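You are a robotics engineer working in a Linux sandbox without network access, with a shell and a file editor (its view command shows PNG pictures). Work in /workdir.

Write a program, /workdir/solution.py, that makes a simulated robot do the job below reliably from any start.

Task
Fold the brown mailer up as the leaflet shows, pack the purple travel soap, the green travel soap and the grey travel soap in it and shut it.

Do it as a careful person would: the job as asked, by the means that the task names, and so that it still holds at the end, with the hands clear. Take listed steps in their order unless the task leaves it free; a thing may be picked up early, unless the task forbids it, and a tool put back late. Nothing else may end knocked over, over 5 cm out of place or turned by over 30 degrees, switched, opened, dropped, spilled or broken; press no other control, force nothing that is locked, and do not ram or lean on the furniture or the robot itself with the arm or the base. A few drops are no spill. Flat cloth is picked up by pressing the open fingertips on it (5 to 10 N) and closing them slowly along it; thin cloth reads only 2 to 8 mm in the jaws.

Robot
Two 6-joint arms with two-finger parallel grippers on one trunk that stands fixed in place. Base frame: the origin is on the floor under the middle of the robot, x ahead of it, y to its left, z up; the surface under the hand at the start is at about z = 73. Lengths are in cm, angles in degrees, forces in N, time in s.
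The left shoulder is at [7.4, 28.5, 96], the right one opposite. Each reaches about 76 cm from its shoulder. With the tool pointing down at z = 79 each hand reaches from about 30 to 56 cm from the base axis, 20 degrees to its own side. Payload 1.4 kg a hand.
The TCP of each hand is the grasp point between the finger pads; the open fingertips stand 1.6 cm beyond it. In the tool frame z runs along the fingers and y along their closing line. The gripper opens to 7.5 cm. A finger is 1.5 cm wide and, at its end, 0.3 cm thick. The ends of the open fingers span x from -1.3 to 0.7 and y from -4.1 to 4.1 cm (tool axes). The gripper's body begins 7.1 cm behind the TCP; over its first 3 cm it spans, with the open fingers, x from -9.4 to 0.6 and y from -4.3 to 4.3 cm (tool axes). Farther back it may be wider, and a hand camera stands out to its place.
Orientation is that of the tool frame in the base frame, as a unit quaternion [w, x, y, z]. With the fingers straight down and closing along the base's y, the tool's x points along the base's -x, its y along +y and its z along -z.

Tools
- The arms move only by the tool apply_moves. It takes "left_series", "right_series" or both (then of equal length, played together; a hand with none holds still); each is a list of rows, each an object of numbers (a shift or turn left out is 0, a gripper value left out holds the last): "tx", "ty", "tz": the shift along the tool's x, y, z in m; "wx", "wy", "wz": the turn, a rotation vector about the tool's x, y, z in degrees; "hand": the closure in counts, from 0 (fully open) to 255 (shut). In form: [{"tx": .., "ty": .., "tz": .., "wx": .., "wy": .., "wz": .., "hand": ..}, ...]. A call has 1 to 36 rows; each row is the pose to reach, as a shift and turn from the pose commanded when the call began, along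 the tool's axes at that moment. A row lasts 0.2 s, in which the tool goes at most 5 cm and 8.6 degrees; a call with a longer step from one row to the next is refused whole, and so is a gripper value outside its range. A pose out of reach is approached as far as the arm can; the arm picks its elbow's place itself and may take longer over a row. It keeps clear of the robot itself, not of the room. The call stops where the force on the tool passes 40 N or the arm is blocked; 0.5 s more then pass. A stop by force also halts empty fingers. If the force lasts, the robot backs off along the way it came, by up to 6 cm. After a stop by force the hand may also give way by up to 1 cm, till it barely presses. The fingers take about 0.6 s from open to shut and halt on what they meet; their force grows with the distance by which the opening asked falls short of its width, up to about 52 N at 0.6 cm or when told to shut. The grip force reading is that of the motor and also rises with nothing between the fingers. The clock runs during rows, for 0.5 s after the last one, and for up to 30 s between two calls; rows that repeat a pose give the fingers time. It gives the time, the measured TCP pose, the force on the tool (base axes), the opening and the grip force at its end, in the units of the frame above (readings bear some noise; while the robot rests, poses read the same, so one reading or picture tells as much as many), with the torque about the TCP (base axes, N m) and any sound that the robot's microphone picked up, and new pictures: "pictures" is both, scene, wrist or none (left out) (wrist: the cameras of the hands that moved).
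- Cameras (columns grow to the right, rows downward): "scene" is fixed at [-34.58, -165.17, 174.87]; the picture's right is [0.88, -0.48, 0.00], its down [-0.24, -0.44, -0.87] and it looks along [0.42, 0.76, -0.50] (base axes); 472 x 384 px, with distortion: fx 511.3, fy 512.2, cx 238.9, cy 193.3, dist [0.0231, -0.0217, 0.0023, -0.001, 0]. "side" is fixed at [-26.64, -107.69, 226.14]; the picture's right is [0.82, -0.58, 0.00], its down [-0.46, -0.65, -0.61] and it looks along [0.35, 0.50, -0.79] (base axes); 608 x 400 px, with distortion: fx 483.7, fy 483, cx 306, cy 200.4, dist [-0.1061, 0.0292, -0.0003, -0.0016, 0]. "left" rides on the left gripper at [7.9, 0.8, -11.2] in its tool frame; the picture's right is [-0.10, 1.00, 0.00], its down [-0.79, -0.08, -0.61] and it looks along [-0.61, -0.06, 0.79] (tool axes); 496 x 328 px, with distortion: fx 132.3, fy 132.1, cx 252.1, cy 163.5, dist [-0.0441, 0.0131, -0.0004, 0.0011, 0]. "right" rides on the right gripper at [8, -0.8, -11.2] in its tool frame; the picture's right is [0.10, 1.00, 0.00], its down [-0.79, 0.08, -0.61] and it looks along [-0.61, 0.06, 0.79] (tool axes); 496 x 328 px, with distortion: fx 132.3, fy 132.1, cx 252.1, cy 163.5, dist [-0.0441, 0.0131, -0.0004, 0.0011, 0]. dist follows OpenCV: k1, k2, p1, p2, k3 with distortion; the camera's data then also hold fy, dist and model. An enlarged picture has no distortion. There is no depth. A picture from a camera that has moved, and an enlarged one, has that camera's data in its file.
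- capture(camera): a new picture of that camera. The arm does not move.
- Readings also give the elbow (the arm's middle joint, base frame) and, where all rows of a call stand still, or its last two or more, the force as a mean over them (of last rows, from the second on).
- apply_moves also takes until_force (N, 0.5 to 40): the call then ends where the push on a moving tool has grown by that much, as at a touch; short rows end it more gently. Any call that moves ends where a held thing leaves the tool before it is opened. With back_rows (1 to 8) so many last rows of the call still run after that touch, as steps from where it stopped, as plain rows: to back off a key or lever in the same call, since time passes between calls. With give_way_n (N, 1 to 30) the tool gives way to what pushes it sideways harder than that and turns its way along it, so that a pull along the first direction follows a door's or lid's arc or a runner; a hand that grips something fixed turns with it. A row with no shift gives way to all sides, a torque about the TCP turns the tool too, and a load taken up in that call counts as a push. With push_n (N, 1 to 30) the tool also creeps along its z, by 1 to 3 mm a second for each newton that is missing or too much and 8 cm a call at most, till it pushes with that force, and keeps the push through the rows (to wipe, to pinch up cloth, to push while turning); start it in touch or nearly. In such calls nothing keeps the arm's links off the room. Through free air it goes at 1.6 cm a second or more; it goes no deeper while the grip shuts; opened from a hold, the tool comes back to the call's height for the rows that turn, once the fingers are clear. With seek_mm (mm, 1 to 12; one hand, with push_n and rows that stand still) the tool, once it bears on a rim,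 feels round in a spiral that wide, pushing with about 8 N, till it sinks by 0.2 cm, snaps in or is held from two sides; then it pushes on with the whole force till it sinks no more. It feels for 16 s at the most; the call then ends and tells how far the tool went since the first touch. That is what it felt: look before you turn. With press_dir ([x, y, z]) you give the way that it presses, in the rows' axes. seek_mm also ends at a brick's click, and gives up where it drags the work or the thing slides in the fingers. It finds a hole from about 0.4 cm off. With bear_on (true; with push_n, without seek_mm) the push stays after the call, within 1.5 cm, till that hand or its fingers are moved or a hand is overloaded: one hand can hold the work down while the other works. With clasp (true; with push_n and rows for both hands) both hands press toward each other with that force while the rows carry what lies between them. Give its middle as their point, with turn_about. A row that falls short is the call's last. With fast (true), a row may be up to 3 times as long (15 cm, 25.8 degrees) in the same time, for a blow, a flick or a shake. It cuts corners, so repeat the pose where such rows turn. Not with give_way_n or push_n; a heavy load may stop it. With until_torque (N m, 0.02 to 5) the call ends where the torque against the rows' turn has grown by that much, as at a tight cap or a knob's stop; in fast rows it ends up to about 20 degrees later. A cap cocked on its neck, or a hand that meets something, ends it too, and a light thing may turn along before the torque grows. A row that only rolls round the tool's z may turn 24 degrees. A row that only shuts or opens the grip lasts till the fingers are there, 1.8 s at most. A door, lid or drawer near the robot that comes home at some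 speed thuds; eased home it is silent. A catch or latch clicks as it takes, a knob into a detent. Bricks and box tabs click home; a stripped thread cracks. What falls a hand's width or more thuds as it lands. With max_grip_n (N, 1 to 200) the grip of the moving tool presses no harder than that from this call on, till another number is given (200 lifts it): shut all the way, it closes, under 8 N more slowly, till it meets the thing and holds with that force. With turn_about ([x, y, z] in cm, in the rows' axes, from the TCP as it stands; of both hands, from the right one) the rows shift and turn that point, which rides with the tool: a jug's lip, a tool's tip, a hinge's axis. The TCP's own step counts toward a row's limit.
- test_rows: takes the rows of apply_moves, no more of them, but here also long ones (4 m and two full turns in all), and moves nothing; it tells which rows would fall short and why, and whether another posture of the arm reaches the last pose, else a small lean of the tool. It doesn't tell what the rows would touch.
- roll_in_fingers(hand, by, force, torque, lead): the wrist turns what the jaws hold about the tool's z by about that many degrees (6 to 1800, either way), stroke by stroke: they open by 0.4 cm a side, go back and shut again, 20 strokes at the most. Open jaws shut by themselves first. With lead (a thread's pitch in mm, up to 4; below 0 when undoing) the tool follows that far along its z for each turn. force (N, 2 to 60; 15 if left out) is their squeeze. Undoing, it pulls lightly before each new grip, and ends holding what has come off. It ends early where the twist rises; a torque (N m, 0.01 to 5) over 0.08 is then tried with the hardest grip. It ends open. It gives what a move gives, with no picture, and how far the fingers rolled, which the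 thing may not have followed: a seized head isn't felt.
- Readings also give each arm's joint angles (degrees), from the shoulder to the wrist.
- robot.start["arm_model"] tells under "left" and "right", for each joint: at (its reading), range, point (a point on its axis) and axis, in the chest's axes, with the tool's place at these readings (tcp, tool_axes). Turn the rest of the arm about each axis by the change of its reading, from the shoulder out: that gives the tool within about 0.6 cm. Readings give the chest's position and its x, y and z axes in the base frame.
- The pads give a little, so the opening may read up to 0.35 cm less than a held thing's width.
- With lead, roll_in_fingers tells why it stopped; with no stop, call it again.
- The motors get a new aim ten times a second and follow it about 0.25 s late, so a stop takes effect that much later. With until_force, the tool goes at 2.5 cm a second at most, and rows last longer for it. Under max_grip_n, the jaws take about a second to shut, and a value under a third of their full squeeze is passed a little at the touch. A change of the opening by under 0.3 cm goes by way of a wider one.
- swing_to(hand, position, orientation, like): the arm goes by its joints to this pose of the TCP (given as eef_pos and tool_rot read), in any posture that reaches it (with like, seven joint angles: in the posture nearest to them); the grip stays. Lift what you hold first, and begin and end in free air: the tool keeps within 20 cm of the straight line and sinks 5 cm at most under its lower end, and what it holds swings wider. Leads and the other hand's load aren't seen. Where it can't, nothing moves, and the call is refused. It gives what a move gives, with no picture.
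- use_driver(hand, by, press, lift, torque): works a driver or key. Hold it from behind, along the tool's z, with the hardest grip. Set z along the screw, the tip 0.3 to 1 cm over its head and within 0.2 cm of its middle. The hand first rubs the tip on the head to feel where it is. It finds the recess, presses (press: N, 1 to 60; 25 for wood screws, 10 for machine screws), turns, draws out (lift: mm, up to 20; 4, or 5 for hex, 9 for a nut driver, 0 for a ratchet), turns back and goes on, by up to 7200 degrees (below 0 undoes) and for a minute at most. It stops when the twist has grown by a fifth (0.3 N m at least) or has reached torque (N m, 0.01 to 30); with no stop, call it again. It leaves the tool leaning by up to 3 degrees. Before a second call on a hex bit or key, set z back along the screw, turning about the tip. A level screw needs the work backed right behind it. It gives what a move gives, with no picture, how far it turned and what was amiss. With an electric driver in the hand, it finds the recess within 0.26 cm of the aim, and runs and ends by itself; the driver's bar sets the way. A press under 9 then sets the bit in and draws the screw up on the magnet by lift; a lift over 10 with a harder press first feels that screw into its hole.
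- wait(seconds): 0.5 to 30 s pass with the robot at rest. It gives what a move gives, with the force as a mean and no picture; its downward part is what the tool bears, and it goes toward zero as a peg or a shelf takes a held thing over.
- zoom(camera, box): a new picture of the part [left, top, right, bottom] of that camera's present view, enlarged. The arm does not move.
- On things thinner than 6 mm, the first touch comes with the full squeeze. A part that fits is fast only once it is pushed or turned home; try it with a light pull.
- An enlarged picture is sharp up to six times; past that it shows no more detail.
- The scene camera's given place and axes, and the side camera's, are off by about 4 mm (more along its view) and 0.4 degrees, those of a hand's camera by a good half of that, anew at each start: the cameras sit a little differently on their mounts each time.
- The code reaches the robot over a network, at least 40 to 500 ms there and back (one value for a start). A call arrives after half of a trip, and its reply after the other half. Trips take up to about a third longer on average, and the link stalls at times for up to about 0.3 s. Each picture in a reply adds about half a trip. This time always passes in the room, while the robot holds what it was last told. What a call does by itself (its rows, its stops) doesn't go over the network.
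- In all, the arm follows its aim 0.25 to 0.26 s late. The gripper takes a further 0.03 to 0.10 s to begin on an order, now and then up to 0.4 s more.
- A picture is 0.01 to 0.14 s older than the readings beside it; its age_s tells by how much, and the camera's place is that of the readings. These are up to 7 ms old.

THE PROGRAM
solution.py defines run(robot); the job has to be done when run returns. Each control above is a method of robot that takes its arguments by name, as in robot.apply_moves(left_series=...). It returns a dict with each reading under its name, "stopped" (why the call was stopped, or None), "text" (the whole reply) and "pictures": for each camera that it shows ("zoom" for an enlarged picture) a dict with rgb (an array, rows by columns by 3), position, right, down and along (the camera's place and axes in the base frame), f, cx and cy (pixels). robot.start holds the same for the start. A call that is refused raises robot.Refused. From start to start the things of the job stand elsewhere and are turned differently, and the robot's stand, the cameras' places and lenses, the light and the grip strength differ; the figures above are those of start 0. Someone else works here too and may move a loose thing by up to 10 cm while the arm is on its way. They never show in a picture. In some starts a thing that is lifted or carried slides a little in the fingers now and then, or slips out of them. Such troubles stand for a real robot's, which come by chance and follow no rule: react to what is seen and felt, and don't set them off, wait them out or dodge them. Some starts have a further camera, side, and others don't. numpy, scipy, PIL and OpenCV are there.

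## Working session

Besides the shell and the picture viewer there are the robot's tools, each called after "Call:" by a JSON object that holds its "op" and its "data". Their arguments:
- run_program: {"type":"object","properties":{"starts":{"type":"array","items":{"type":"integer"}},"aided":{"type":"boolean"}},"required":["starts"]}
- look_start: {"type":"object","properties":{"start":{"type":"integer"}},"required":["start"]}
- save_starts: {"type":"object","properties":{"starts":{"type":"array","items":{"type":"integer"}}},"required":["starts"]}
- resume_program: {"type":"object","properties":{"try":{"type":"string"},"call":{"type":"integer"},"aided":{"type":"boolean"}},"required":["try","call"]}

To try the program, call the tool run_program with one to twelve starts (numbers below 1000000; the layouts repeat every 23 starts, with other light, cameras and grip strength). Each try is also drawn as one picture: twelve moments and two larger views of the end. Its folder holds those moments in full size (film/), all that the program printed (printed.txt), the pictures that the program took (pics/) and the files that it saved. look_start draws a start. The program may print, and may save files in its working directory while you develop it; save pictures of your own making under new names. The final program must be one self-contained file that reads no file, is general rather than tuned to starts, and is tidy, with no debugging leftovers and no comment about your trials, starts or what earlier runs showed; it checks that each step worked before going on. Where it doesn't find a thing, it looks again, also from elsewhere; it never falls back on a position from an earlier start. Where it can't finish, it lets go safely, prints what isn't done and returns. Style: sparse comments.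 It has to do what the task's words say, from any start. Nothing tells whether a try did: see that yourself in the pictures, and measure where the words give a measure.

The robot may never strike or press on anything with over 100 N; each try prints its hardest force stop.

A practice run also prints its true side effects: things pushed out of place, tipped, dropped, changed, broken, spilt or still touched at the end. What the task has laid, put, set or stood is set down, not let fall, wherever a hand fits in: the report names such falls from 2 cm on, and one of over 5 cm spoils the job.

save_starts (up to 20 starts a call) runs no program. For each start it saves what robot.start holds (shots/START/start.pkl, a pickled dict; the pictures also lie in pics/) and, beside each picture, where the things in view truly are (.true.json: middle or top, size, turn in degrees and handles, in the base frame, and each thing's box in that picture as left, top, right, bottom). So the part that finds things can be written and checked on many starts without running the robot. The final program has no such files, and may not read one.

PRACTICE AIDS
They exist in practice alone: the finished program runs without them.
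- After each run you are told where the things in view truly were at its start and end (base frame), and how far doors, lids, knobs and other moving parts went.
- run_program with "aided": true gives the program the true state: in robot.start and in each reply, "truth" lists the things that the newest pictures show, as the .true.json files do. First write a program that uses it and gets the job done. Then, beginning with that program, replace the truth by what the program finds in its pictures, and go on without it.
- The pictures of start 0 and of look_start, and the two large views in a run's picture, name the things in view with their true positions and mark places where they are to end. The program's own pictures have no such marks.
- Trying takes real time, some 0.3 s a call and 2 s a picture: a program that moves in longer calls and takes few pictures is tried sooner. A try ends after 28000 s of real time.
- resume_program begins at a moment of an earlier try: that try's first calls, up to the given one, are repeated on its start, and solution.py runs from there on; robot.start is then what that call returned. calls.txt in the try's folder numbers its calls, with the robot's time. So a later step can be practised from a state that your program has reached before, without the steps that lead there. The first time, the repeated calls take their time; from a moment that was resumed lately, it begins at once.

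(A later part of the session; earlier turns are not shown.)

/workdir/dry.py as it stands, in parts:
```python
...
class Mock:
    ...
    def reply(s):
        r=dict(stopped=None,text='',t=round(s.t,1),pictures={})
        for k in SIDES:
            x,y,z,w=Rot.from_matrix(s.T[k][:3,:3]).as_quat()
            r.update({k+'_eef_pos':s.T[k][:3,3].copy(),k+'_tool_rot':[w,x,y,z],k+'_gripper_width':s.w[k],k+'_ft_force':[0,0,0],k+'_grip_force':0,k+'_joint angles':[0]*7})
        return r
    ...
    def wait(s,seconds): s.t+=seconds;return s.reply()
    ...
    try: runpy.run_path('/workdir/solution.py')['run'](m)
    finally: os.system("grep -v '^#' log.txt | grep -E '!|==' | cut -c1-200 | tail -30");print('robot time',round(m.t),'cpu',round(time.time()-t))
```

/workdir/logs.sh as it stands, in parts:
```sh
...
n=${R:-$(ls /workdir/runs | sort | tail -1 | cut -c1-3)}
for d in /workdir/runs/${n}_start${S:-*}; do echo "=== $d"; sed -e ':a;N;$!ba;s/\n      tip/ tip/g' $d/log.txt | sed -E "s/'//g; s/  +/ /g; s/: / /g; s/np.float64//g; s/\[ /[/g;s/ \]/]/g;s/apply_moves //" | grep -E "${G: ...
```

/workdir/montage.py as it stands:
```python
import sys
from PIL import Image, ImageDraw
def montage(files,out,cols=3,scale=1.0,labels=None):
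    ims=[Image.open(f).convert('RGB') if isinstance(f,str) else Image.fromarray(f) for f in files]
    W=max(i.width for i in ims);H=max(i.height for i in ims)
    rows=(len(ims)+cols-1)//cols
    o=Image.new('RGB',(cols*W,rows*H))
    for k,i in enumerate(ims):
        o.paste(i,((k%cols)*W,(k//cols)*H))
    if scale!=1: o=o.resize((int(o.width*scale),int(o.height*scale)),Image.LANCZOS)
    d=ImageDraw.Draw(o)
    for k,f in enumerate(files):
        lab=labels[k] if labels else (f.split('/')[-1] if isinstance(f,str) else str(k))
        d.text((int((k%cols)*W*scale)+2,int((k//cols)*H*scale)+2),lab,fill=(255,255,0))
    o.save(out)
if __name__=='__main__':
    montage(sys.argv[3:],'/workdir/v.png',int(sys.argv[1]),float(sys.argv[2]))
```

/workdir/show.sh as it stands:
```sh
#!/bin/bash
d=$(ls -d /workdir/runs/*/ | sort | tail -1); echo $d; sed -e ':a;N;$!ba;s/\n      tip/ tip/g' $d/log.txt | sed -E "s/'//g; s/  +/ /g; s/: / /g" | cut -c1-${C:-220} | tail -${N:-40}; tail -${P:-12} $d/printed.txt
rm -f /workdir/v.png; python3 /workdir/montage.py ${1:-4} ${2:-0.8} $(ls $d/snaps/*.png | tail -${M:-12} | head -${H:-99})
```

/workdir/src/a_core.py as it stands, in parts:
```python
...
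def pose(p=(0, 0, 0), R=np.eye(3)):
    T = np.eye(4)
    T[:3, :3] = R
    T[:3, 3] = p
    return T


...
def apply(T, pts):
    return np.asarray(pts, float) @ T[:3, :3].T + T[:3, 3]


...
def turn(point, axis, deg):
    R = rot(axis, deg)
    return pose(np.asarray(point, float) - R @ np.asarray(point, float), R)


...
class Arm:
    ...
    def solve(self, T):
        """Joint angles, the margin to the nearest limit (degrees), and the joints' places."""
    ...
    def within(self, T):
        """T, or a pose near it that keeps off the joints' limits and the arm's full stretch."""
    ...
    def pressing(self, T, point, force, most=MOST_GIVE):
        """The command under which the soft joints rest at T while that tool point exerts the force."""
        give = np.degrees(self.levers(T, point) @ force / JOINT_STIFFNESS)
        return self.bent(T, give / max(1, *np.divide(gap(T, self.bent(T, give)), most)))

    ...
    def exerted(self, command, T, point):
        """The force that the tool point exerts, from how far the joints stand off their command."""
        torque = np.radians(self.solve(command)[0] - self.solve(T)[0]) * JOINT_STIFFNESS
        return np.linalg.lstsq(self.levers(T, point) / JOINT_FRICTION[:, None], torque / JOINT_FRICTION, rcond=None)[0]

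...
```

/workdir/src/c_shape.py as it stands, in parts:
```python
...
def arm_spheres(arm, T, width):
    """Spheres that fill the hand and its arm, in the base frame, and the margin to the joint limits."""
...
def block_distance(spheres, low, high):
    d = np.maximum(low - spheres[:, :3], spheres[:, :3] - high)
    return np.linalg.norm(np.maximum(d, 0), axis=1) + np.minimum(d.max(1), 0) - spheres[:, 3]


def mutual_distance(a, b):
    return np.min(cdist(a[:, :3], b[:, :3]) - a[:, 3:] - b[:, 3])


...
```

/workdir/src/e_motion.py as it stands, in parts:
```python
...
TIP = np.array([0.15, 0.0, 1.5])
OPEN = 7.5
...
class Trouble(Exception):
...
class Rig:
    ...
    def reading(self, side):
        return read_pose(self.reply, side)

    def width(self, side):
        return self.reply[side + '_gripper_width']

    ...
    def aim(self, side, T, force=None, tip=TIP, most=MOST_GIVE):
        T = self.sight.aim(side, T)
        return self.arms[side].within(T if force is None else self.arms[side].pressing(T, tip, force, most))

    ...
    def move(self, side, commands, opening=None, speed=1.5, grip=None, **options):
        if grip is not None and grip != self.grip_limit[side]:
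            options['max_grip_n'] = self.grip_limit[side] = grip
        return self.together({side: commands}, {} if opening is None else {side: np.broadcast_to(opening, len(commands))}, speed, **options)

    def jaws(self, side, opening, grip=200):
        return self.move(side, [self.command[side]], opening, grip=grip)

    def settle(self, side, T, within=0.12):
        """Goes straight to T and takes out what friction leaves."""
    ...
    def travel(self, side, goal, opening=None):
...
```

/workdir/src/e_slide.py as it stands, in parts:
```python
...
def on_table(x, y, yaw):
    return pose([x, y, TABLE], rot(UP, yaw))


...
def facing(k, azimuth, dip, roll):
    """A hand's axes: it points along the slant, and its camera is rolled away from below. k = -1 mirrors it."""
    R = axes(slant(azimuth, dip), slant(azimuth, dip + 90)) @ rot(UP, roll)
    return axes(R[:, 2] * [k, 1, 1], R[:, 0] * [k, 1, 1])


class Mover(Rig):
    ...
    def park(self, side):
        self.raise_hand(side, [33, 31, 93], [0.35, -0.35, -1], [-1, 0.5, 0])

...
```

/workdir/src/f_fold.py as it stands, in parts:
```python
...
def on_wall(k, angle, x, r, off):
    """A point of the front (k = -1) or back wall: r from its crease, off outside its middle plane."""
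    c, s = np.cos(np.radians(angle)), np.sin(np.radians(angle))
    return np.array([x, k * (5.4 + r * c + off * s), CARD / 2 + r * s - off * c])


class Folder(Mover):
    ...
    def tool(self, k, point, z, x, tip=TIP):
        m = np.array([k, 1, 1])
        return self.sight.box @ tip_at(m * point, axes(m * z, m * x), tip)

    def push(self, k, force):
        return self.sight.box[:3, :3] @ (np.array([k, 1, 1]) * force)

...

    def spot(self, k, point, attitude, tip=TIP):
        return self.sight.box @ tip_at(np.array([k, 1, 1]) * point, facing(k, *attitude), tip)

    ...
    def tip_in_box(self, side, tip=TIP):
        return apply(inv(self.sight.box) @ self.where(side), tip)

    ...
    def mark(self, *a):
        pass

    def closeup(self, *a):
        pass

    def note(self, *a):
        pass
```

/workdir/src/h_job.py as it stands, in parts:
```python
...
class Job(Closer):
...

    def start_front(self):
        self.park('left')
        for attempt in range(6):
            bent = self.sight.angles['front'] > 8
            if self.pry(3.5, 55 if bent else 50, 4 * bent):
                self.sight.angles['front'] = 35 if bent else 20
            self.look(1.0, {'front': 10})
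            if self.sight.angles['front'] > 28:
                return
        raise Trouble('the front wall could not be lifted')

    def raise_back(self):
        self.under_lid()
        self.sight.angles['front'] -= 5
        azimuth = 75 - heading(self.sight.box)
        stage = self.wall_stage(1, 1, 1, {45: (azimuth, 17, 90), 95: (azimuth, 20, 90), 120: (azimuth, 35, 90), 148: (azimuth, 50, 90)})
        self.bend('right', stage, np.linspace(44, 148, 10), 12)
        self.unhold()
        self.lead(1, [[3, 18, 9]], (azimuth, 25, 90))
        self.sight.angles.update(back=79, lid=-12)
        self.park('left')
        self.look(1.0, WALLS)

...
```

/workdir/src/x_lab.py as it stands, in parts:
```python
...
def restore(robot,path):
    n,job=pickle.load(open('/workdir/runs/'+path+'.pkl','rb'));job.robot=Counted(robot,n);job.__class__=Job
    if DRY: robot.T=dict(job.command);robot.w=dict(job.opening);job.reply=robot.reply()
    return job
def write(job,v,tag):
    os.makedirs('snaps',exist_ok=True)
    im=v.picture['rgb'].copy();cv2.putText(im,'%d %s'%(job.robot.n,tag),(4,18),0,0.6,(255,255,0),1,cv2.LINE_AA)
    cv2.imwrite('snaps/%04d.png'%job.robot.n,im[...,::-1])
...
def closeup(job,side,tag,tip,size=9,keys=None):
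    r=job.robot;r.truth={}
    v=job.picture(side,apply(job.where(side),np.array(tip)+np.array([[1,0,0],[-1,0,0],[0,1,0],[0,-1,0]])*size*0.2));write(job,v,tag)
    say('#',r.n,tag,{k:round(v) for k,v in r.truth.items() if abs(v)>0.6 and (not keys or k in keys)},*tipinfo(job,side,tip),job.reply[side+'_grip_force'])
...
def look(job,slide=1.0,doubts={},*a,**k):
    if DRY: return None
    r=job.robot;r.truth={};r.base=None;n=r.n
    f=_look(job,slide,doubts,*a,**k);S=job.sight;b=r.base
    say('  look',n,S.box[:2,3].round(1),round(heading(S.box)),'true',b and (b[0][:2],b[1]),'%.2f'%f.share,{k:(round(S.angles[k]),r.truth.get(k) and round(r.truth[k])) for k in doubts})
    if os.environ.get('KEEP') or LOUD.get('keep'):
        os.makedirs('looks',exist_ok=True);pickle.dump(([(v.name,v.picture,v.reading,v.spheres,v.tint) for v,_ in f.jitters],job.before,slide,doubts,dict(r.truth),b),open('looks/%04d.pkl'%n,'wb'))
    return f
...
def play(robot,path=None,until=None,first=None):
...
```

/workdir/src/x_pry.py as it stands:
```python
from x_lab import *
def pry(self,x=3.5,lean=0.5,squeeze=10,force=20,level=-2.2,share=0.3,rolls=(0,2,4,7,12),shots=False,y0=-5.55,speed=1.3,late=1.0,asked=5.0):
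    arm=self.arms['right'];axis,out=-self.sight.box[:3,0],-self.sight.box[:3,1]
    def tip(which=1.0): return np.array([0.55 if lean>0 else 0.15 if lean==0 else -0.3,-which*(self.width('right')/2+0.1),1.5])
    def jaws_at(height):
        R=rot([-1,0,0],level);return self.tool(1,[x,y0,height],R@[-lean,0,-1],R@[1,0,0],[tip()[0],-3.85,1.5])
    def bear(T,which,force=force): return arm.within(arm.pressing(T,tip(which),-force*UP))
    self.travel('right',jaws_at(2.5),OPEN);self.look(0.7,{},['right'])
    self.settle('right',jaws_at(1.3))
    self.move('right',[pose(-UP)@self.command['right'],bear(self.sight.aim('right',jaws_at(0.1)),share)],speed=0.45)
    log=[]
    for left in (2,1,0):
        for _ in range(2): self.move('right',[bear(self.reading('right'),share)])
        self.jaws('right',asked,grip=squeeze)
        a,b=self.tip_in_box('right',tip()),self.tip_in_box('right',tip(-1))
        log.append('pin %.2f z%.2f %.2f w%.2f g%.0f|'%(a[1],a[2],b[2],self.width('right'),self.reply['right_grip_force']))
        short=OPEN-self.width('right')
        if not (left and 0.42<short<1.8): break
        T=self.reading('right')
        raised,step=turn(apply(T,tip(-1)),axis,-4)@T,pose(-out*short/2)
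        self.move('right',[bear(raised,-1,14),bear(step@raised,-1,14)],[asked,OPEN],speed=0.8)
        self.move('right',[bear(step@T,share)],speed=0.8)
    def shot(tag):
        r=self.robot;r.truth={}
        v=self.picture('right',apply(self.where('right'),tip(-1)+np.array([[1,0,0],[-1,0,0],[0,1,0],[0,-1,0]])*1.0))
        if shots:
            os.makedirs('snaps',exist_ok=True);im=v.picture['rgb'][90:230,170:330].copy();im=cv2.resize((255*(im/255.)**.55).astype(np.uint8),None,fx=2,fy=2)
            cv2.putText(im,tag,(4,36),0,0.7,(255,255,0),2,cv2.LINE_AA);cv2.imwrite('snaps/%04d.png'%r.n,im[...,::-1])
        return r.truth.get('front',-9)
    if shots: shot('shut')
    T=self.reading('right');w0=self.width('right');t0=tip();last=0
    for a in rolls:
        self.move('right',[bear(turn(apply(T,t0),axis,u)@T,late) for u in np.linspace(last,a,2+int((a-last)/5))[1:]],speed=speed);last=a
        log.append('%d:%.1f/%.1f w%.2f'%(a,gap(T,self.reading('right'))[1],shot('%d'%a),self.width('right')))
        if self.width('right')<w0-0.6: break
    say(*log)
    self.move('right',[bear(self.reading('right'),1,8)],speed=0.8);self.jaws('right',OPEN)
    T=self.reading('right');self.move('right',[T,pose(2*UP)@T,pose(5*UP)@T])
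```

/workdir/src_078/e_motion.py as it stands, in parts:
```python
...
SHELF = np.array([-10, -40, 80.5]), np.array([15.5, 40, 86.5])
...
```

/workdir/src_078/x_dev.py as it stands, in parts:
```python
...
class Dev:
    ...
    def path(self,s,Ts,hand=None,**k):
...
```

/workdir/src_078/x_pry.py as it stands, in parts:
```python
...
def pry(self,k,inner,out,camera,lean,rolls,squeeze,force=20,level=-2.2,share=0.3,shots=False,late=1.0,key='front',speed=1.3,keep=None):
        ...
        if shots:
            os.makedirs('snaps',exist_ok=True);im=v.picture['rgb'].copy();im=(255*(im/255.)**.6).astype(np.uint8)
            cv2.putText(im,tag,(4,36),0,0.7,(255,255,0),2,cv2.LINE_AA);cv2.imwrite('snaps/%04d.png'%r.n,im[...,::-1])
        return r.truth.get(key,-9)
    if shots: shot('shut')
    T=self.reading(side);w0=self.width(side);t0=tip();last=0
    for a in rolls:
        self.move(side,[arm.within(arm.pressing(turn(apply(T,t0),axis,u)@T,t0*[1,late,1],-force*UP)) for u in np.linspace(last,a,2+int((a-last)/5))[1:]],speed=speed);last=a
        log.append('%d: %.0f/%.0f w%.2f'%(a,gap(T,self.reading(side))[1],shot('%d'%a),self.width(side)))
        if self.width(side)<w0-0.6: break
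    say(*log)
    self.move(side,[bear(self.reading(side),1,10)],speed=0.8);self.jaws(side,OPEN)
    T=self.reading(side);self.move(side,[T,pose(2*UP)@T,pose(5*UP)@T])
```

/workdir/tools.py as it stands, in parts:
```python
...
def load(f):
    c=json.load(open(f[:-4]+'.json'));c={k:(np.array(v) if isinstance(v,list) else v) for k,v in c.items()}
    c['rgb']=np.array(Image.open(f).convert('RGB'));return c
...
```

Call:
{"op": "resume_program", "data": {"try": "080_start9", "call": 92, "aided": true}}

```text
start 9: the program crashed; ended at 228 s after 58 calls; force stops 0; side effects: none; picture: runs/084_start9/film.png
truly, at the start (base frame, cm): brown mailer middle [40.8, -7.6, 73.1], turned -79.0 degrees; travel soap middle [39.0, 35.2, 73.9], turned 40.0 degrees; brown mailer inside top [41.2, -7.5, 73.3], turned -79.0 degrees; travel soap middle [69.3, 23.9, 73.9], turned 89.0 degrees; travel soap middle [38.2, -40.2, 73.9], turned -176.0 degrees; brown mailer right front ear middle [34.5, -21.5, 73.1], turned to -0.0 degrees (shut 90.0, open 0.0); brown mailer front wall middle [32.0, -9.3, 73.1], turned to -0.0 degrees (shut 90.0, open 0.0); brown mailer right outer wall middle [43.6, -21.3, 73.1], turned to -0.0 degrees (shut 90.0, open 0.0); brown mailer right wall top middle [44.4, -25.2, 73.1], turned to 0.0 degrees (shut 90.0, open 0.0); brown mailer left inner wall middle [36.6, 13.9, 73.1], turned to 0.0 degrees (shut 90.0, open 0.0); brown mailer left wall top middle [37.3, 10.1, 73.1], turned to 0.0 degrees (shut 90.0, open 0.0); brown mailer left outer wall middle [38.1, 6.2, 73.1], turned to -0.0 degrees (shut 90.0, open 0.0); brown mailer left front ear middle [29.7, 2.9, 73.1], turned to -0.0 degrees (shut 90.0, open 0.0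); brown mailer right inner wall middle [45.1, -29.1, 73.1], turned to 0.0 degrees (shut 90.0, open 0.0); brown mailer right back ear middle [52.0, -18.0, 73.1], turned to 0.0 degrees (shut 90.0, open 0.0); brown mailer back wall middle [49.7, -5.8, 73.1], turned to -0.0 degrees (shut 90.0, open 0.0)
truly, at the end (base frame, cm): brown mailer middle [42.7, 7.9, 73.2], turned -165.0 degrees; travel soap middle [39.7, 46.0, 73.9], turned 41.0 degrees; brown mailer inside top [42.8, 7.6, 73.3], turned -165.0 degrees; travel soap middle [65.1, 32.6, 73.9], turned 88.0 degrees; travel soap middle [38.6, -48.2, 73.9], turned -175.0 degrees; brown mailer front wall middle [40.3, 16.6, 73.2], turned to 0.0 degrees (shut 90.0, open 0.0); brown mailer right front ear middle [28.4, 13.3, 73.2], turned to 0.8 degrees (shut 90.0, open 0.0); brown mailer right outer wall middle [29.2, 4.2, 73.2], turned to 0.0 degrees (shut 90.0, open 0.0); brown mailer left front ear middle [52.3, 19.8, 73.2], turned to 0.3 degrees (shut 90.0, open 0.0); brown mailer right wall top middle [25.3, 3.2, 73.2], turned to -0.1 degrees (shut 90.0, open 0.0); brown mailer back wall middle [45.1, -0.8, 73.2], turned to -0.0 degrees (shut 90.0, open 0.0); brown mailer left outer wall middle [56.2, 11.7, 73.2], turned to 0.1 degrees (shut 90.0, open 0.0); brown mailer right back ear middle [33.1, -3.9, 73.2], turned to 0.2 degrees (shut 90.0, open 0.0); brown mailer right inner wall middle [21.6, 2.1, 73.1], turned to -0.0 degrees (shut 90.0, open 0.0); brown mailer left wall top middle [60.0, 12.7, 73.2], turned to 0.1 degrees (shut 90.0, open 0.0); brown mailer left back ear middle [57.0, 2.6, 73.2], turned to 0.5 degrees (shut 90.0, open 0.0)
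truly, parts that move: brown mailer right front ear turns from 90 (shut) to 0 (open) degrees: -0 at the start, -0 to 0.8 on the way, 0.8 at the end; brown mailer front wall turns from 90 (shut) to 0 (open) degrees: -0 at the start, -0 to 11.2 on the way, 0 at the end; brown mailer right outer wall turns from 90 (shut) to 0 (open) degrees: -0 at the start, -0 to 0.1 on the way, 0 at the end; brown mailer right wall top turns from 90 (shut) to 0 (open) degrees: 0 at the start, -0.1 to 0 on the way, -0.1 at the end; brown mailer left inner wall turns from 90 (shut) to 0 (open) degrees: 0 at the start, 0 to 0 on the way, 0 at the end; brown mailer left wall top turns from 90 (shut) to 0 (open) degrees: 0 at the start, 0 to 0.1 on the way, 0.1 at the end; brown mailer left outer wall turns from 90 (shut) to 0 (open) degrees: -0 at the start, -0 to 0.1 on the way, 0.1 at the end; brown mailer left front ear turns from 90 (shut) to 0 (open) degrees: -0 at the start, -0 to 0.4 on the way, 0.3 at the end
Traceback (most recent call last):
  File "solution.py", line 8, in run
    say('---',kw);pry(j,**kw)
                  ~~~^^^^^^^^
  File "/workdir/src/x_pry.py", line 8, in pry
    self.travel('right',jaws_at(2.5),OPEN);self.look(0.7,{},['right'])
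    ~~~~~~~~~~~^^^^^^^^^^^^^^^^^^^^^^^^^^^
  File "/workdir/src/e_motion.py", line 201, in travel
    way = self.route(side, goal, self.width(side))
  File "/workdir/src/e_motion.py", line 153, in route
    raise Trouble('the %s hand cannot reach its place' % side)
e_motion.Trouble: the right hand cannot reach its place
```

```bash
cd /workdir; M=18 ./show.sh 6 0.7
```

```text
/workdir/runs/084_start9/
--- {shots 1}
 look 95 [43.7 7.9] -165 true ([42.9, 7.5], -164.0) 0.96 {}
pin -6.21 z0.28 0.04 w6.25 g7| pin -4.93 z0.30 0.05 w7.36 g10| 0:0.3/0.0 w7.36 2:1.8/1.5 w7.36 4:3.7/3.6 w7.36 7:6.5/6.6 w7.33 12:11.1/11.2 w7.33
--- {squeeze 16, shots 1}
 look 122 [43.7 8.2] -165 true ([42.8, 7.8], -165.0) 0.95 {}
pin -6.14 z0.24 -0.00 w6.25 g14| pin -5.09 z0.26 -0.00 w7.25 g11| 0:0.2/0.0 w7.25 2:1.5/1.3 w7.25 4:3.5/3.4 w7.22 7:6.4/6.7 w7.22 12:11.3/11.1 w7.10
--- {lean 0, shots 1}
  File "solution.py", line 8, in run
    say('---',kw);pry(j,**kw)
                  ~~~^^^^^^^^
  File "/workdir/src/x_pry.py", line 8, in pry
    self.travel('right',jaws_at(2.5),OPEN);self.look(0.7,{},['right'])
    ~~~~~~~~~~~^^^^^^^^^^^^^^^^^^^^^^^^^^^
  File "/workdir/src/e_motion.py", line 201, in travel
    way = self.route(side, goal, self.width(side))
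  File "/workdir/src/e_motion.py", line 153, in route
    raise Trouble('the %s hand cannot reach its place' % side)
e_motion.Trouble: the right hand cannot reach its place
```

View /workdir/v.png

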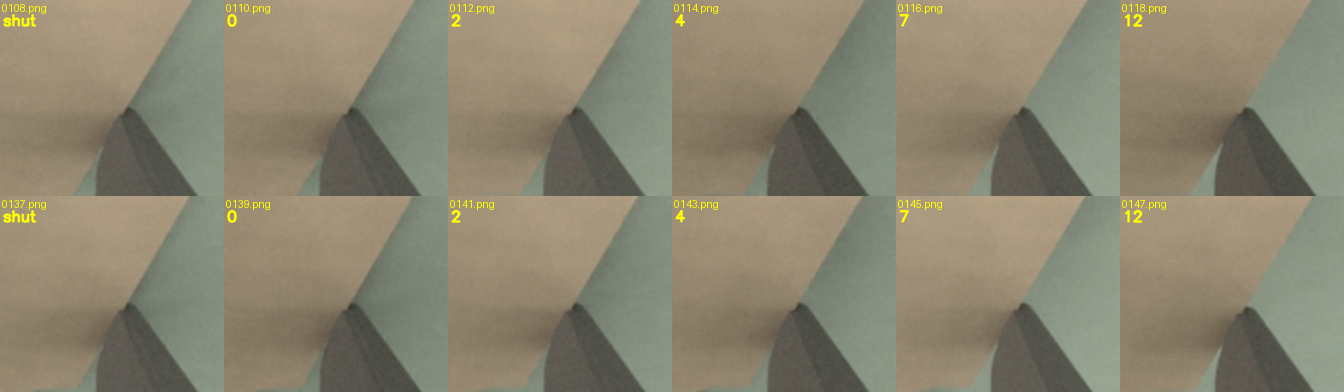

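```bash
cd /workdir; cat > t_pry.py <<'E'
import sys,pickle
sys.path.insert(0,'/workdir/src')
from x_lab import *
n,j=pickle.load(open('runs/080_start9/start_front.pkl','rb'))
arm=j.arms['right'];print(arm.range.round().tolist())
for bx,by,h,x,lean in ((43.5,8,-165,3.5,.5),(45,2.8,-123,3.5,.5),(43.5,8,-165,-3.5,.5),(43.5,8,-165,3.5,.8),(43.5,0,-165,3.5,.5),(43.5,0,-140,3.5,.5)):
    j.sight.box=on_table(bx,by,h);axis=-j.sight.box[:3,0]
    R=rot([-1,0,0],-2.2);T=j.sight.aim('right',j.tool(1,[x,-5.1,.3],R@[-lean,0,-1],R@[1,0,0],[.55,-3.85,1.5]));tip=np.array([.55,-3.75,1.5])
    print(bx,by,h,x,lean)
    for a in (0,10,20,30,40,50):
        P=turn(apply(T,tip),axis,a)@T;C=arm.pressing(P,tip,-20*UP);W=arm.within(C)
        print('  ',a,arm.solve(P)[0].round(),round(arm.solve(P)[1]),'cmd',round(arm.solve(C)[1]),np.round(gap(P,C),1),(j.sight.box[:3,:3].T@arm.exerted(W,P,tip)).round(1))
E
python3 t_pry.py
```

```text
[[-148.0, 173.0], [-88.0, 118.0], [2.0, 175.0], [-88.0, 88.0], [2.0, 178.0], [-118.0, 118.0]]
43.5 8 -165 3.5 0.5
   0 [ 59.  70.  48.  45. 112.  38.] 7 cmd 9 [10.4 13.9] [  0.  -0. -20.]
   10 [ 57.  61.  66.  29. 104.  39.] 19 cmd 22 [10.5 15.3] [ -0.   -0.  -18.2]
   20 [54. 55. 79. 16. 96. 40.] 30 cmd 34 [10.6 16.3] [ -0.   -0.  -16.2]
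   30 [51. 51. 89.  4. 87. 41.] 41 cmd 45 [10.6 17. ] [  0.    0.  -14.6]
   40 [48. 49. 97. -9. 79. 44.] 51 cmd 54 [10.6 17.5] [ -0.   -0.  -13.5]
   50 [ 45.  49. 104. -22.  71.  48.] 59 cmd 62 [10.6 18. ] [  0.  -0. -13.]
45 2.8 -123 3.5 0.5
   0 [ 51.  44. 101.   9.  91.  -9.] 55 cmd 60 [10.3 18. ] [  0.    0.  -19.3]
   10 [47. 44. 99. 13. 80. -8.] 53 cmd 57 [10.3 17.7] [  0.   0. -20.]
   20 [42. 46. 96. 17. 70. -9.] 49 cmd 53 [ 9.7 16.4] [  0.  -0. -20.]
   30 [38. 49. 92. 22. 59. -9.] 44 cmd 48 [ 9.2 15. ] [ -0.  -0. -20.]
   40 [ 35.  53.  86.  27.  49. -11.] 37 cmd 41 [ 8.9 14. ] [  0.  -0. -20.]
   50 [ 31.  58.  79.  35.  40. -13.] 30 cmd 33 [ 9.1 14.1] [  0.   0. -20.]
43.5 8 -165 -3.5 0.5
   0 [ 55.  87.  14.  60. 110.  34.] -13 cmd -12 [10.5 13.5] [  2.8   3.8 -23.7]
   10 [ 52.  84.  19.  52. 102.  34.] -2 cmd -1 [10.6 14.9] [ -0.7   0.1 -19.3]
   20 [50. 69. 51. 30. 93. 36.] 9 cmd 11 [10.6 15.7] [  0.    0.  -14.5]
   30 [47. 63. 65. 16. 85. 38.] 18 cmd 21 [10.7 16.3] [ -0.   -0.  -13.3]
   40 [44. 59. 75.  4. 76. 41.] 27 cmd 30 [10.7 16.7] [ -0.   -0.  -12.5]
   50 [41. 59. 83. -9. 68. 46.] 34 cmd 37 [10.6 17. ] [ -0.  -0. -12.]
43.5 8 -165 3.5 0.8
   0 [ 62.  62.  69.  23. 120.  37.] 22 cmd 25 [10.5 15.6] [ -0.    0.  -17.3]
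   10 [ 60.  55.  82.  10. 113.  39.] 33 cmd 37 [10.6 16.3] [ -0.    0.  -15.6]
   20 [ 57.  51.  92.  -2. 106.  41.] 44 cmd 48 [10.6 17. ] [ -0.  -0. -14.]
   30 [ 54.  48. 101. -14.  98.  44.] 55 cmd 58 [10.7 17.5] [  0.    0.  -12.8]
   40 [ 51.  47. 108. -26.  91.  48.] 62 cmd 65 [10.7 17.9] [  0.    0.  -11.9]
   50 [ 48.  48. 113. -38.  83.  53.] 50 cmd 59 [10.5 18. ] [  0.    0.  -11.2]
43.5 0 -165 3.5 0.5
   0 [ 54.  54.  82.  26. 110.  33.] 33 cmd 37 [ 9.1 13.5] [ -0.   0. -20.]
   10 [ 51.  48.  92.  15. 101.  33.] 44 cmd 48 [10.2 16.1] [  0.   0. -20.]
   20 [ 48.  44. 100.   5.  92.  34.] 54 cmd 58 [10.5 17.4] [  0.    0.  -18.3]
   30 [ 44.  42. 107.  -5.  83.  36.] 63 cmd 64 [10.6 18. ] [  0.    0.  -16.6]
   40 [ 40.  41. 113. -15.  74.  38.] 62 cmd 59 [10.3 18. ] [  0.    0.  -15.3]
   50 [ 36.  43. 118. -26.  64.  42.] 57 cmd 55 [10. 18.] [ -0.    0.  -14.6]
43.5 0 -140 3.5 0.5
   0 [ 53.  44. 102.  10.  99.   8.] 56 cmd 60 [ 9.7 16.5] [ -0.   0. -20.]
   10 [ 49.  42. 104.   8.  89.   9.] 59 cmd 64 [10.  17.2] [  0.  -0. -20.]
   20 [ 44.  41. 106.   6.  78.   9.] 61 cmd 66 [10.2 17.6] [  0.   0. -20.]
   30 [ 40.  42. 106.   4.  67.  10.] 62 cmd 65 [10.2 17.7] [  0.  -0. -20.]
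   40 [ 35.  44. 106.   3.  56.  11.] 54 cmd 62 [10.  17.6] [  0.   0. -20.]
   50 [ 31.  47. 105.   1.  45.  12.] 43 cmd 54 [ 9.7 17.4] [ -0.  -0. -20.]
```

```bash
cd /workdir; cat > t_pry.py <<'E'
import sys,pickle
sys.path.insert(0,'/workdir/src')
from x_lab import *
n,j=pickle.load(open('runs/080_start9/start_front.pkl','rb'))
arm=j.arms['left']
for bx,by,h,x,lean in ((43.5,8,-165,3.5,.5),(43.5,8,-165,-3.5,.5),(43.5,8,-165,-3.5,.25),(43.5,8,-165,-3.5,0),(37,8,-168,-3.5,.25),(43.5,8,-165,-6,.25)):
    j.sight.box=on_table(bx,by,h);axis=-j.sight.box[:3,0]
    R=rot([-1,0,0],-2.2);T=j.sight.aim('left',j.tool(1,[x,-5.1,.3],R@[-lean,0,-1],R@[1,0,0],[.55,-3.85,1.5]));tip=np.array([.55,-3.75,1.5])
    print(bx,by,h,x,lean)
    for a in (0,15,30,50):
        P=turn(apply(T,tip),axis,a)@T;C=arm.pressing(P,tip,-20*UP);W=arm.within(C)
        print('  ',a,arm.solve(P)[0].round(),round(arm.solve(P)[1]),'cmd',round(arm.solve(C)[1]),np.round(gap(P,C),1),(j.sight.box[:3,:3].T@arm.exerted(W,P,tip)).round(1),block_distance(arm_spheres(arm,P,7.5)[0][:-3],*SHELF).min().round(1))
E
python3 t_pry.py
```

```text
43.5 8 -165 3.5 0.5
   0 [-28.  27. 132.  -2.  73. -42.] 43 cmd 40 [ 9.2 18. ] [  0.   -0.  -18.5] 7.3
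   15 [-34.  33. 119.  18.  62. -45.] 56 cmd 53 [ 7.1 13.4] [  0.  -0. -20.] 7.9
   30 [-39.  42. 102.  40.  52. -50.] 48 cmd 51 [5.4 8.5] [ -0.   0. -20.] 8.5
   50 [-43.  61.  74.  72.  43. -60.] 16 cmd 27 [ 7.3 12.1] [  0.   0. -20.] 9.3
43.5 8 -165 -3.5 0.5
   0 [-21.  35. 118.   3.  76. -35.] 57 cmd 54 [ 9.6 18. ] [  0.   -0.  -17.5] 14.1
   15 [-26.  40. 105.  21.  63. -37.] 60 cmd 62 [ 8.5 15.3] [ -0.   0. -20.] 14.7
   30 [-31.  49.  89.  40.  52. -40.] 41 cmd 44 [ 6.9 10.6] [  0.  -0. -20.] 15.3
   50 [-36.  69.  57.  74.  40. -50.] 13 cmd 14 [ 8.2 11.6] [  0.   0. -20.] 16.1
43.5 8 -165 -3.5 0.25
   0 [-17.  41. 104.  21.  84. -34.] 59 cmd 62 [ 8.4 14.9] [ -0.   0. -20.] 16.2
   15 [-23.  47.  90.  39.  71. -37.] 42 cmd 46 [6.5 9.3] [  0.  -0. -20.] 16.9
   30 [-28.  58.  71.  59.  60. -43.] 23 cmd 26 [6.  5.3] [ -0.  -0. -20.] 17.7
   50 [-33.  90.  14. 105.  48. -54.] -17 cmd -4 [ 8.7 11.4] [  1.4  -5.9 -27.2] 13.6
43.5 8 -165 -3.5 0
   0 [-14.  51.  85.  42.  91. -31.] 37 cmd 40 [6.4 9.9] [  0.  -0. -20.] 19.0
   15 [-19.  58.  69.  59.  79. -37.] 22 cmd 24 [5.5 4. ] [ -0.  -0. -20.] 20.0
   30 [-24.  72.  44.  81.  68. -44.] 5 cmd 6 [6.6 4.1] [  0.  -0. -20.] 19.7
   50 [-29.  91.  14. 112.  57. -56.] -24 cmd -19 [10.1 13. ] [  2.7  -5.9 -30.2] 14.1
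37 8 -168 -3.5 0.25
   0 [-20.  32. 121.  14.  84. -33.] 54 cmd 52 [ 7.3 13.8] [  0.   0. -20.] 10.0
   15 [-27.  37. 108.  30.  71. -38.] 58 cmd 57 [5.3 8.1] [  0.  -0. -20.] 10.6
   30 [-32.  47.  93.  49.  60. -44.] 39 cmd 45 [4.8 4.7] [  0.  -0. -20.] 11.2
   50 [-38.  66.  65.  80.  49. -56.] 8 cmd 19 [ 7.7 12.4] [  0.   0. -20.] 11.9
43.5 8 -165 -6 0.25
   0 [-15.  44.  97.  25.  84. -32.] 50 cmd 54 [ 8.7 15.2] [ -0.   0. -20.] 18.6
   15 [-21.  51.  83.  41.  71. -35.] 34 cmd 38 [7.  9.8] [ -0.  -0. -20.] 19.3
   30 [-26.  62.  63.  62.  59. -41.] 16 cmd 19 [6.6 5.8] [ -0.  -0. -20.] 20.1
   50 [-31.  90.  14. 103.  47. -52.] -15 cmd -9 [ 9.2 10.9] [  1.7  -5.8 -26.6] 14.0
```

```bash
cd /workdir; python3 - <<'E'
s=open('src/x_pry.py').read()
s=s.replace("'right'","side").replace("self.reply['right_grip_force']","self.reply[side+'_grip_force']").replace("def pry(self,","def pry(self,side='right',")
s=s.replace("for u in np.linspace(last,a,2+int((a-last)/5))[1:]],speed=speed);last=a","for u in (a if isinstance(a,list) else np.linspace(last,a,2+int((a-last)/5))[1:])],speed=speed);last=a=a[-1] if isinstance(a,list) else a")
s=s.replace("w%.2f'%(a,gap(T,self.reading(side))[1],shot('%d'%a),self.width(side)))","w%.2f p%.2f'%(a,gap(T,self.reading(side))[1],shot('%d'%a),self.width(side),self.tip_in_box(side,tip())[1]))")
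open('src/x_pry.py','w').write(s)
E
cat > solution.py <<'E'
import sys
sys.path.insert(0,'/workdir/src')
from x_pry import *
def run(robot):
    LOUD.update(mark=False,note=False)
    j=restore(robot,'080_start9/start_front');j.park('left')
    for kw in (dict(rolls=([0,2,4,10],14)),dict(rolls=([0,2,4,10,16],))):
        say('---',kw);pry(j,**kw)
    j.park('right')
    for kw in (dict(rolls=([0,2,4,10],14)),dict(rolls=([0,2,4,10,16],22,30,38,45),shots=1)):
        say('--- left',kw);pry(j,'left',**kw)
E
```

```text
(no output)
```

Call:
{"op": "resume_program", "data": {"try": "080_start9", "call": 92, "aided": true}}

```text
start 9: the program ran to its end; ended at 299 s after 87 calls; force stops 0; side effects: none; picture: runs/085_start9/film.png
truly, at the start (base frame, cm): brown mailer middle [40.8, -7.6, 73.1], turned -79.0 degrees; travel soap middle [39.0, 35.2, 73.9], turned 40.0 degrees; brown mailer inside top [41.2, -7.5, 73.3], turned -79.0 degrees; travel soap middle [69.3, 23.9, 73.9], turned 89.0 degrees; travel soap middle [38.2, -40.2, 73.9], turned -176.0 degrees; brown mailer right front ear middle [34.5, -21.5, 73.1], turned to -0.0 degrees (shut 90.0, open 0.0); brown mailer front wall middle [32.0, -9.3, 73.1], turned to -0.0 degrees (shut 90.0, open 0.0); brown mailer right outer wall middle [43.6, -21.3, 73.1], turned to -0.0 degrees (shut 90.0, open 0.0); brown mailer right wall top middle [44.4, -25.2, 73.1], turned to 0.0 degrees (shut 90.0, open 0.0); brown mailer left inner wall middle [36.6, 13.9, 73.1], turned to 0.0 degrees (shut 90.0, open 0.0); brown mailer left wall top middle [37.3, 10.1, 73.1], turned to 0.0 degrees (shut 90.0, open 0.0); brown mailer left outer wall middle [38.1, 6.2, 73.1], turned to -0.0 degrees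 (shut 90.0, open 0.0); brown mailer left front ear middle [29.7, 2.9, 73.1], turned to -0.0 degrees (shut 90.0, open 0.0); brown mailer right inner wall middle [45.1, -29.1, 73.1], turned to 0.0 degrees (shut 90.0, open 0.0); brown mailer right back ear middle [52.0, -18.0, 73.1], turned to 0.0 degrees (shut 90.0, open 0.0); brown mailer back wall middle [49.7, -5.8, 73.1], turned to -0.0 degrees (shut 90.0, open 0.0)
truly, at the end (base frame, cm): brown mailer middle [41.3, 10.8, 73.2], turned -165.0 degrees; travel soap middle [39.7, 46.0, 73.9], turned 41.0 degrees; brown mailer inside top [41.4, 10.4, 73.3], turned -165.0 degrees; travel soap middle [65.1, 32.6, 73.9], turned 88.0 degrees; travel soap middle [38.6, -48.2, 73.9], turned -175.0 degrees; brown mailer front wall middle [39.0, 19.5, 73.2], turned to -0.0 degrees (shut 90.0, open 0.0); brown mailer right front ear middle [27.0, 16.1, 73.2], turned to 0.7 degrees (shut 90.0, open 0.0); brown mailer right outer wall middle [27.8, 7.1, 73.2], turned to -0.0 degrees (shut 90.0, open 0.0); brown mailer right wall top middle [24.0, 6.0, 73.1], turned to -0.1 degrees (shut 90.0, open 0.0); brown mailer left front ear middle [51.0, 22.6, 73.2], turned to 0.4 degrees (shut 90.0, open 0.0); brown mailer right inner wall middle [20.2, 5.0, 73.1], turned to -0.1 degrees (shut 90.0, open 0.0); brown mailer back wall middle [43.7, 2.0, 73.2], turned to -0.0 degrees (shut 90.0, open 0.0); brown mailer right back ear middle [31.7, -1.1, 73.2], turned to 0.2 degrees (shut 90.0, open 0.0); brown mailer left outer wall middle [54.8, 14.5, 73.2], turned to -0.0 degrees (shut 90.0, open 0.0); brown mailer left wall top middle [58.7, 15.5, 73.2], turned to 0.1 degrees (shut 90.0, open 0.0); brown mailer left back ear middle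 [55.6, 5.5, 73.2], turned to 0.5 degrees (shut 90.0, open 0.0)
truly, parts that move: brown mailer right front ear turns from 90 (shut) to 0 (open) degrees: -0 at the start, -0 to 0.8 on the way, 0.7 at the end; brown mailer front wall turns from 90 (shut) to 0 (open) degrees: -0 at the start, -0 to 13.5 on the way, -0 at the end; brown mailer right outer wall turns from 90 (shut) to 0 (open) degrees: -0 at the start, -0 to 0.1 on the way, -0 at the end; brown mailer right wall top turns from 90 (shut) to 0 (open) degrees: 0 at the start, -0.1 to 0 on the way, -0.1 at the end; brown mailer left inner wall turns from 90 (shut) to 0 (open) degrees: 0 at the start, 0 to 0 on the way, 0 at the end; brown mailer left wall top turns from 90 (shut) to 0 (open) degrees: 0 at the start, 0 to 0.1 on the way, 0.1 at the end; brown mailer left outer wall turns from 90 (shut) to 0 (open) degrees: -0 at the start, -0 to 0.1 on the way, -0 at the end; brown mailer left front ear turns from 90 (shut) to 0 (open) degrees: -0 at the start, -0 to 0.4 on the way, 0.4 at the end
```

```bash
cd /workdir; M=18 ./show.sh 6 0.7
```

```text
/workdir/runs/085_start9/
--- {rolls ([0, 2, 4, 10], 14)}
 look 95 [43.7 7.9] -165 true ([42.9, 7.5], -164.0) 0.96 {}
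pin -6.10 z0.33 0.08 w6.40 g7| pin -4.98 z0.33 0.08 w7.36 g11| 10:9.1/9.2 w7.36 p-4.87 14:12.8/13.0 w7.33 p-4.82
--- {rolls ([0, 2, 4, 10, 16],)}
 look 117 [43.6 8.2] -165 true ([42.7, 7.8], -164.0) 0.95 {}
pin -6.15 z0.34 0.10 w6.40 g8| pin -5.02 z0.34 0.09 w7.33 g9| 16:14.8/0.0 w7.10 p-4.88
--- left {rolls ([0, 2, 4, 10], 14)}
 look 137 [43.3 8.3] -165 true ([42.6, 8.3], -165.0) 0.96 {}
pin -6.37 z-0.16 -0.34 w6.62 g8| pin -5.62 z-0.13 -0.31 w7.33 g9| 10:8.7/9.1 w7.33 p-5.41 14:12.8/13.5 w7.29 p-5.37
--- left {rolls ([0, 2, 4, 10, 16], 22, 30, 38, 45), shots 1}
 look 157 [43. 8.6] -165 true ([42.4, 8.6], -165.0) 0.94 {}
 ! 171 apply_moves left hand out of reach, approached as far as the arm can row 2 (row 2 the arm would meet the robots body; short by 0.4 cm and 1.0 degrees)
pin -6.41 z-0.18 -0.36 w6.59 g6| pin -5.60 z-0.10 -0.29 w7.29 g8| 16:0.3/0.0 w7.29 p-5.57 22:5.4/5.5 w7.29 p-5.40 30:12.4/0.1 w5.81 p-5.44
```

View /workdir/v.png

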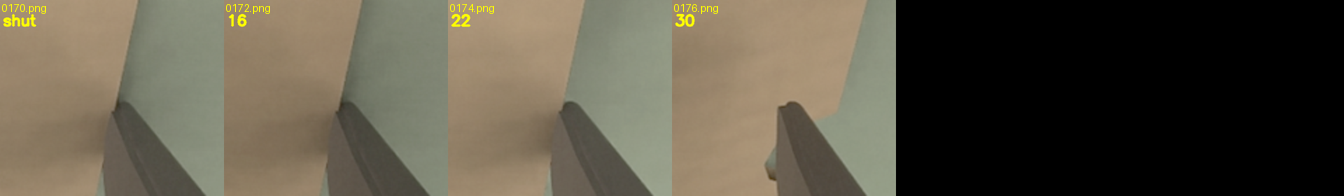

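```bash
cd /workdir; cat > t_pry.py <<'E'
import sys,pickle
sys.path.insert(0,'/workdir/src')
from x_lab import *
n,j=pickle.load(open('runs/080_start9/start_front.pkl','rb'))
j.sight.errors*=0;j.sight.local={s:np.zeros(6) for s in SIDES}
R_,L_=j.arms['right'],j.arms['left']
for bx,by,h in ((43,8,-168),(36,8,-168),(46,10,-163),(45,6,-173)):
  for x,lean,xl,az,dip,w in ((5,.5,-4,100,21,5),(5,.5,-4,110,21,5),(5,.6,-4,90,21,5),(5,.6,-4,75,21,5),(5,.6,-4,100,21,7.5)):
    j.sight.box=on_table(bx,by,h);axis=-j.sight.box[:3,0]
    R=rot([-1,0,0],-2.2);T=j.tool(1,[x,-5.1,.3],R@[-lean,0,-1],R@[1,0,0],[.55,-3.85,1.5]);tip=np.array([.55,-3.75,1.5])
    P=turn(apply(T,tip),axis,10)@T;C=R_.pressing(P,tip,-20*UP);SR=arm_spheres(R_,P,7.5)[0]
    out=[]
    F=facing(-1,az,dip,90);low=-np.sign(F[2,1])
    for p in ([xl,-15.5,.15],[xl,-10.6,.15],on_wall(-1,68,xl,5.6,.35)):
        Q=j.spot(-1,np.array(p)*[-1,1,1],(az,dip,90),TIP+[0,low*(w/2+.15),0]);S,m=arm_spheres(L_,Q,w)
        h_=(S[:,2]-S[:,3]-TABLE);far=np.linalg.norm(S[:,:3]-apply(j.sight.box,p),axis=1)>4
        out.append((round(m),h_[far].min().round(1),round(mutual_distance(S,SR),1),round(block_distance(S[:-3],*SHELF).min())))
    print(bx,by,h,(x,lean,xl,az,dip,w),'R margin',round(R_.solve(T)[1]),round(-R_.exerted(C,P,tip)[2]),str(out).replace('np.float64',''))
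E
python3 t_pry.py
```

```text
43 8 -168 (5, 0.5, -4, 100, 21, 5) R margin 10 18 [(22, (0.5), (4.9), 17), (20, (0.5), (3.9), 18), (19, (5.6), (3.6), 19)]
43 8 -168 (5, 0.5, -4, 110, 21, 5) R margin 10 18 [(-1, (0.5), (4.8), 19), (11, (0.5), (4.2), 20), (14, (5.6), (3.5), 21)]
43 8 -168 (5, 0.6, -4, 90, 21, 5) R margin 15 17 [(19, (0.5), (5.7), 16), (19, (0.5), (4.2), 17), (20, (5.6), (3.5), 17)]
43 8 -168 (5, 0.6, -4, 75, 21, 5) R margin 15 17 [(21, (0.5), (5.7), 14), (26, (0.5), (3.3), 15), (28, (5.6), (1.4), 15)]
43 8 -168 (5, 0.6, -4, 100, 21, 7.5) R margin 15 17 [(22, (0.5), (3.9), 17), (19, (0.5), (3.9), 18), (19, (5.6), (4.1), 19)]
36 8 -168 (5, 0.5, -4, 100, 21, 5) R margin 21 20 [(23, (0.5), (4.9), 10), (20, (0.5), (3.9), 11), (19, (5.6), (3.6), 12)]
36 8 -168 (5, 0.5, -4, 110, 21, 5) R margin 21 20 [(15, (0.5), (4.8), 13), (23, (0.5), (4.2), 14), (21, (5.6), (3.5), 14)]
36 8 -168 (5, 0.6, -4, 90, 21, 5) R margin 25 19 [(20, (0.5), (5.7), 9), (19, (0.5), (4.2), 10), (20, (5.6), (3.5), 10)]
36 8 -168 (5, 0.6, -4, 75, 21, 5) R margin 25 19 [(20, (0.5), (5.7), 7), (24, (0.5), (3.3), 8), (28, (5.6), (1.4), 8)]
36 8 -168 (5, 0.6, -4, 100, 21, 7.5) R margin 25 19 [(23, (0.5), (3.9), 10), (20, (0.5), (3.9), 11), (19, (5.6), (4.1), 12)]
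46 10 -163 (5, 0.5, -4, 100, 21, 5) R margin 2 17 [(21, (0.5), (4.9), 18), (19, (0.5), (3.9), 20), (19, (5.6), (3.6), 20)]
46 10 -163 (5, 0.5, -4, 110, 21, 5) R margin 2 17 [(0, (0.5), (4.8), 18), (10, (0.5), (4.2), 19), (13, (5.6), (3.5), 22)]
46 10 -163 (5, 0.6, -4, 90, 21, 5) R margin 8 16 [(19, (0.5), (5.7), 16), (20, (0.5), (4.2), 18), (21, (5.6), (3.5), 19)]
46 10 -163 (5, 0.6, -4, 75, 21, 5) R margin 8 16 [(23, (0.5), (5.7), 15), (27, (0.5), (3.3), 16), (30, (5.6), (1.4), 17)]
46 10 -163 (5, 0.6, -4, 100, 21, 7.5) R margin 8 16 [(21, (0.5), (3.9), 18), (19, (0.5), (3.9), 20), (19, (5.6), (4.1), 20)]
45 6 -173 (5, 0.5, -4, 100, 21, 5) R margin 7 18 [(8, (0.5), (4.9), 19), (14, (0.5), (3.9), 20), (19, (5.6), (3.6), 22)]
45 6 -173 (5, 0.5, -4, 110, 21, 5) R margin 7 18 [(-21, (0.5), (4.8), 15), (-13, (0.5), (4.2), 16), (-10, (5.6), (3.5), 18)]
45 6 -173 (5, 0.6, -4, 90, 21, 5) R margin 13 17 [(19, (0.5), (5.7), 20), (19, (0.5), (4.2), 21), (20, (5.6), (3.5), 21)]
45 6 -173 (5, 0.6, -4, 75, 21, 5) R margin 13 17 [(21, (0.5), (5.7), 18), (25, (0.5), (3.3), 18), (27, (5.6), (1.4), 18)]
45 6 -173 (5, 0.6, -4, 100, 21, 7.5) R margin 13 17 [(9, (0.5), (3.9), 20), (15, (0.5), (3.9), 21), (19, (5.6), (4.1), 23)]
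```

```bash
cd /workdir; python3 - <<'E'
s=open('src/f_fold.py').read()
a=s.index("    def pry(self");b=s.index("    def spot(self")
s=s[:a]+'''    def pry(self, rise):
        """One fingertip pins the front crease; the other grips the wall's edge and lifts it a little, by friction."""
        arm, axis, out = self.arms['right'], -self.sight.box[:3, 0], -self.sight.box[:3, 1]

        def tip(which=1.0):
            return np.array([0.55, -which * (self.width('right') / 2 + 0.1), 1.5])

        def jaws_at(height):
            R = rot([1, 0, 0], 2.2)
            return self.tool(1, [5, -5.55, height], R @ [-0.6, 0, -1], R @ [1, 0, 0], [0.55, -3.85, 1.5])

        def bear(T, which, force=20):
            return arm.within(arm.pressing(T, tip(which), -force * UP))

        def state(tag):
            self.note(tag, self.tip_in_box('right', tip()).round(2), self.tip_in_box('right', tip(-1)).round(2), self.width('right'))

        self.travel('right', jaws_at(2.5 + self.sight.angles['front'] / 9), OPEN)
        self.look(0.7, {'front': 3}, SIDES)
        self.settle('right', jaws_at(1.3))
        self.move('right', [pose(-UP) @ self.command['right'], bear(self.sight.aim('right', jaws_at(0.1)), 0.3)], speed=0.7)
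        for left in (2, 1, 0):
            for _ in range(2):
                self.move('right', [bear(self.reading('right'), 0.3)])
            self.jaws('right', 5.0, grip=11)
            state('shut')
            short = OPEN - self.width('right')
            if not (left and 0.5 < short < 1.8):
                break
            T = self.reading('right')
            raised, step = turn(apply(T, tip(-1)), axis, -4) @ T, pose(-out * short / 2)
            self.move('right', [bear(raised, -1, 14), bear(step @ raised, -1, 14)], [5.0, OPEN], speed=0.8)
            self.move('right', [bear(step @ T, 0.3)], speed=0.8)
        T, width = self.reading('right'), self.width('right')
        self.move('right', [bear(turn(apply(T, tip()), axis, a) @ T, 1) for a in np.linspace(0, rise, 7)])
        state('rolled')
        self.mark('rolled')
        return width - 0.5 < self.width('right') > 5.5

    def lift_front(self, rise):
        """The left hand slides a finger under the pried edge and bends the wall half up."""
        attitude, opening = (92, 22, 90), 5.0
        tip = TIP - [0, np.sign(facing(-1, *attitude)[2, 1]) * (opening / 2 + 0.15), 0]

        def finger(stages, speed=1.2):
            self.move('left', [self.aim('left', self.spot(-1, p, attitude, tip), self.push(-1, f), tip) for p, f in stages], speed=speed)

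        def on_front(angle, load):
            point = on_wall(-1, angle, 4, 5.6, 0.3)
            return point, load * (point - on_wall(-1, angle, 4, 5.6, 1.3))

        self.travel('left', self.spot(-1, [4, -16.5, 1.5], attitude, tip), opening)
        if self.pry(rise):
            finger([([4, -15.5, 0.3], 0 * UP), ([4, -14.5, 0.15], -2 * UP), ([4, -10.7, 0.15], [0, 1, -1.5])], 0.8)
            self.mark('under', 'left', tip)
            self.jaws('right', OPEN)
            finger([on_front(a, 2.5 + a / 40) for a in np.linspace(12, 70, 9)])
            self.wait(3)
            self.mark('peak', 'left', tip)
            finger([on_front(a, f) for a, f in ((60, 2), (45, 1), (30, 0), (20, 0))] + [([4, -16, 2], 0 * UP)])
            self.sight.angles['front'] = 35
        self.move('right', [self.reading('right')], OPEN, 2.5)
        T = self.reading('right')
        self.move('right', [pose(2 * UP) @ T, pose(6 * UP - 3 * T[:3, 2]) @ T], speed=2.5)

'''+s[b:]
s=s.replace("    def closeup(self, *a):\n        pass\n\n","")
open('src/f_fold.py','w').write(s)
s=open('src/h_job.py').read()
a=s.index("    def start_front");b=s.index("    def raise_back")
s=s[:a]+'''    def start_front(self):
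        for rise in (10, 8, 11, 9, 7, 10):
            self.lift_front(rise)
            self.look(1.0, {'front': 10})
            if self.sight.angles['front'] > 27:
                return
        raise Trouble('the front wall could not be lifted')

'''+s[b:]
open('src/h_job.py','w').write(s)
E
cat > solution.py <<'E'
import sys
sys.path.insert(0,'/workdir/src')
from x_lab import *
def run(robot):
    LOUD.update(mark=True,note=True,keep=True)
    play(robot,'080_start9/start_front','ears_left')
E
python3 dry.py 9
```

```text
== next start_front 92 t 0
robot time 64 cpu 1
```

```bash
cd /workdir; grep -v '^#' /tmp/dry/log.txt | tail -5 | cut -c1-200; sed -i "s/grep -E '!|=='/grep -E '!|==|TROU'/" dry.py
```

```text
      shut [ 5.   -6.8   0.05] [  5.   -12.    -0.15] 5.0
      rolled [ 5.03 -6.79  0.24] [  5.04 -11.97   0.68] 5.0
      shut [ 5.   -6.8   0.05] [  5.   -12.    -0.15] 5.0
      rolled [ 5.05 -6.78  0.32] [  5.06 -11.93   1.03] 5.0
TROUBLE start_front 160 the front wall could not be lifted ['start_front']
```

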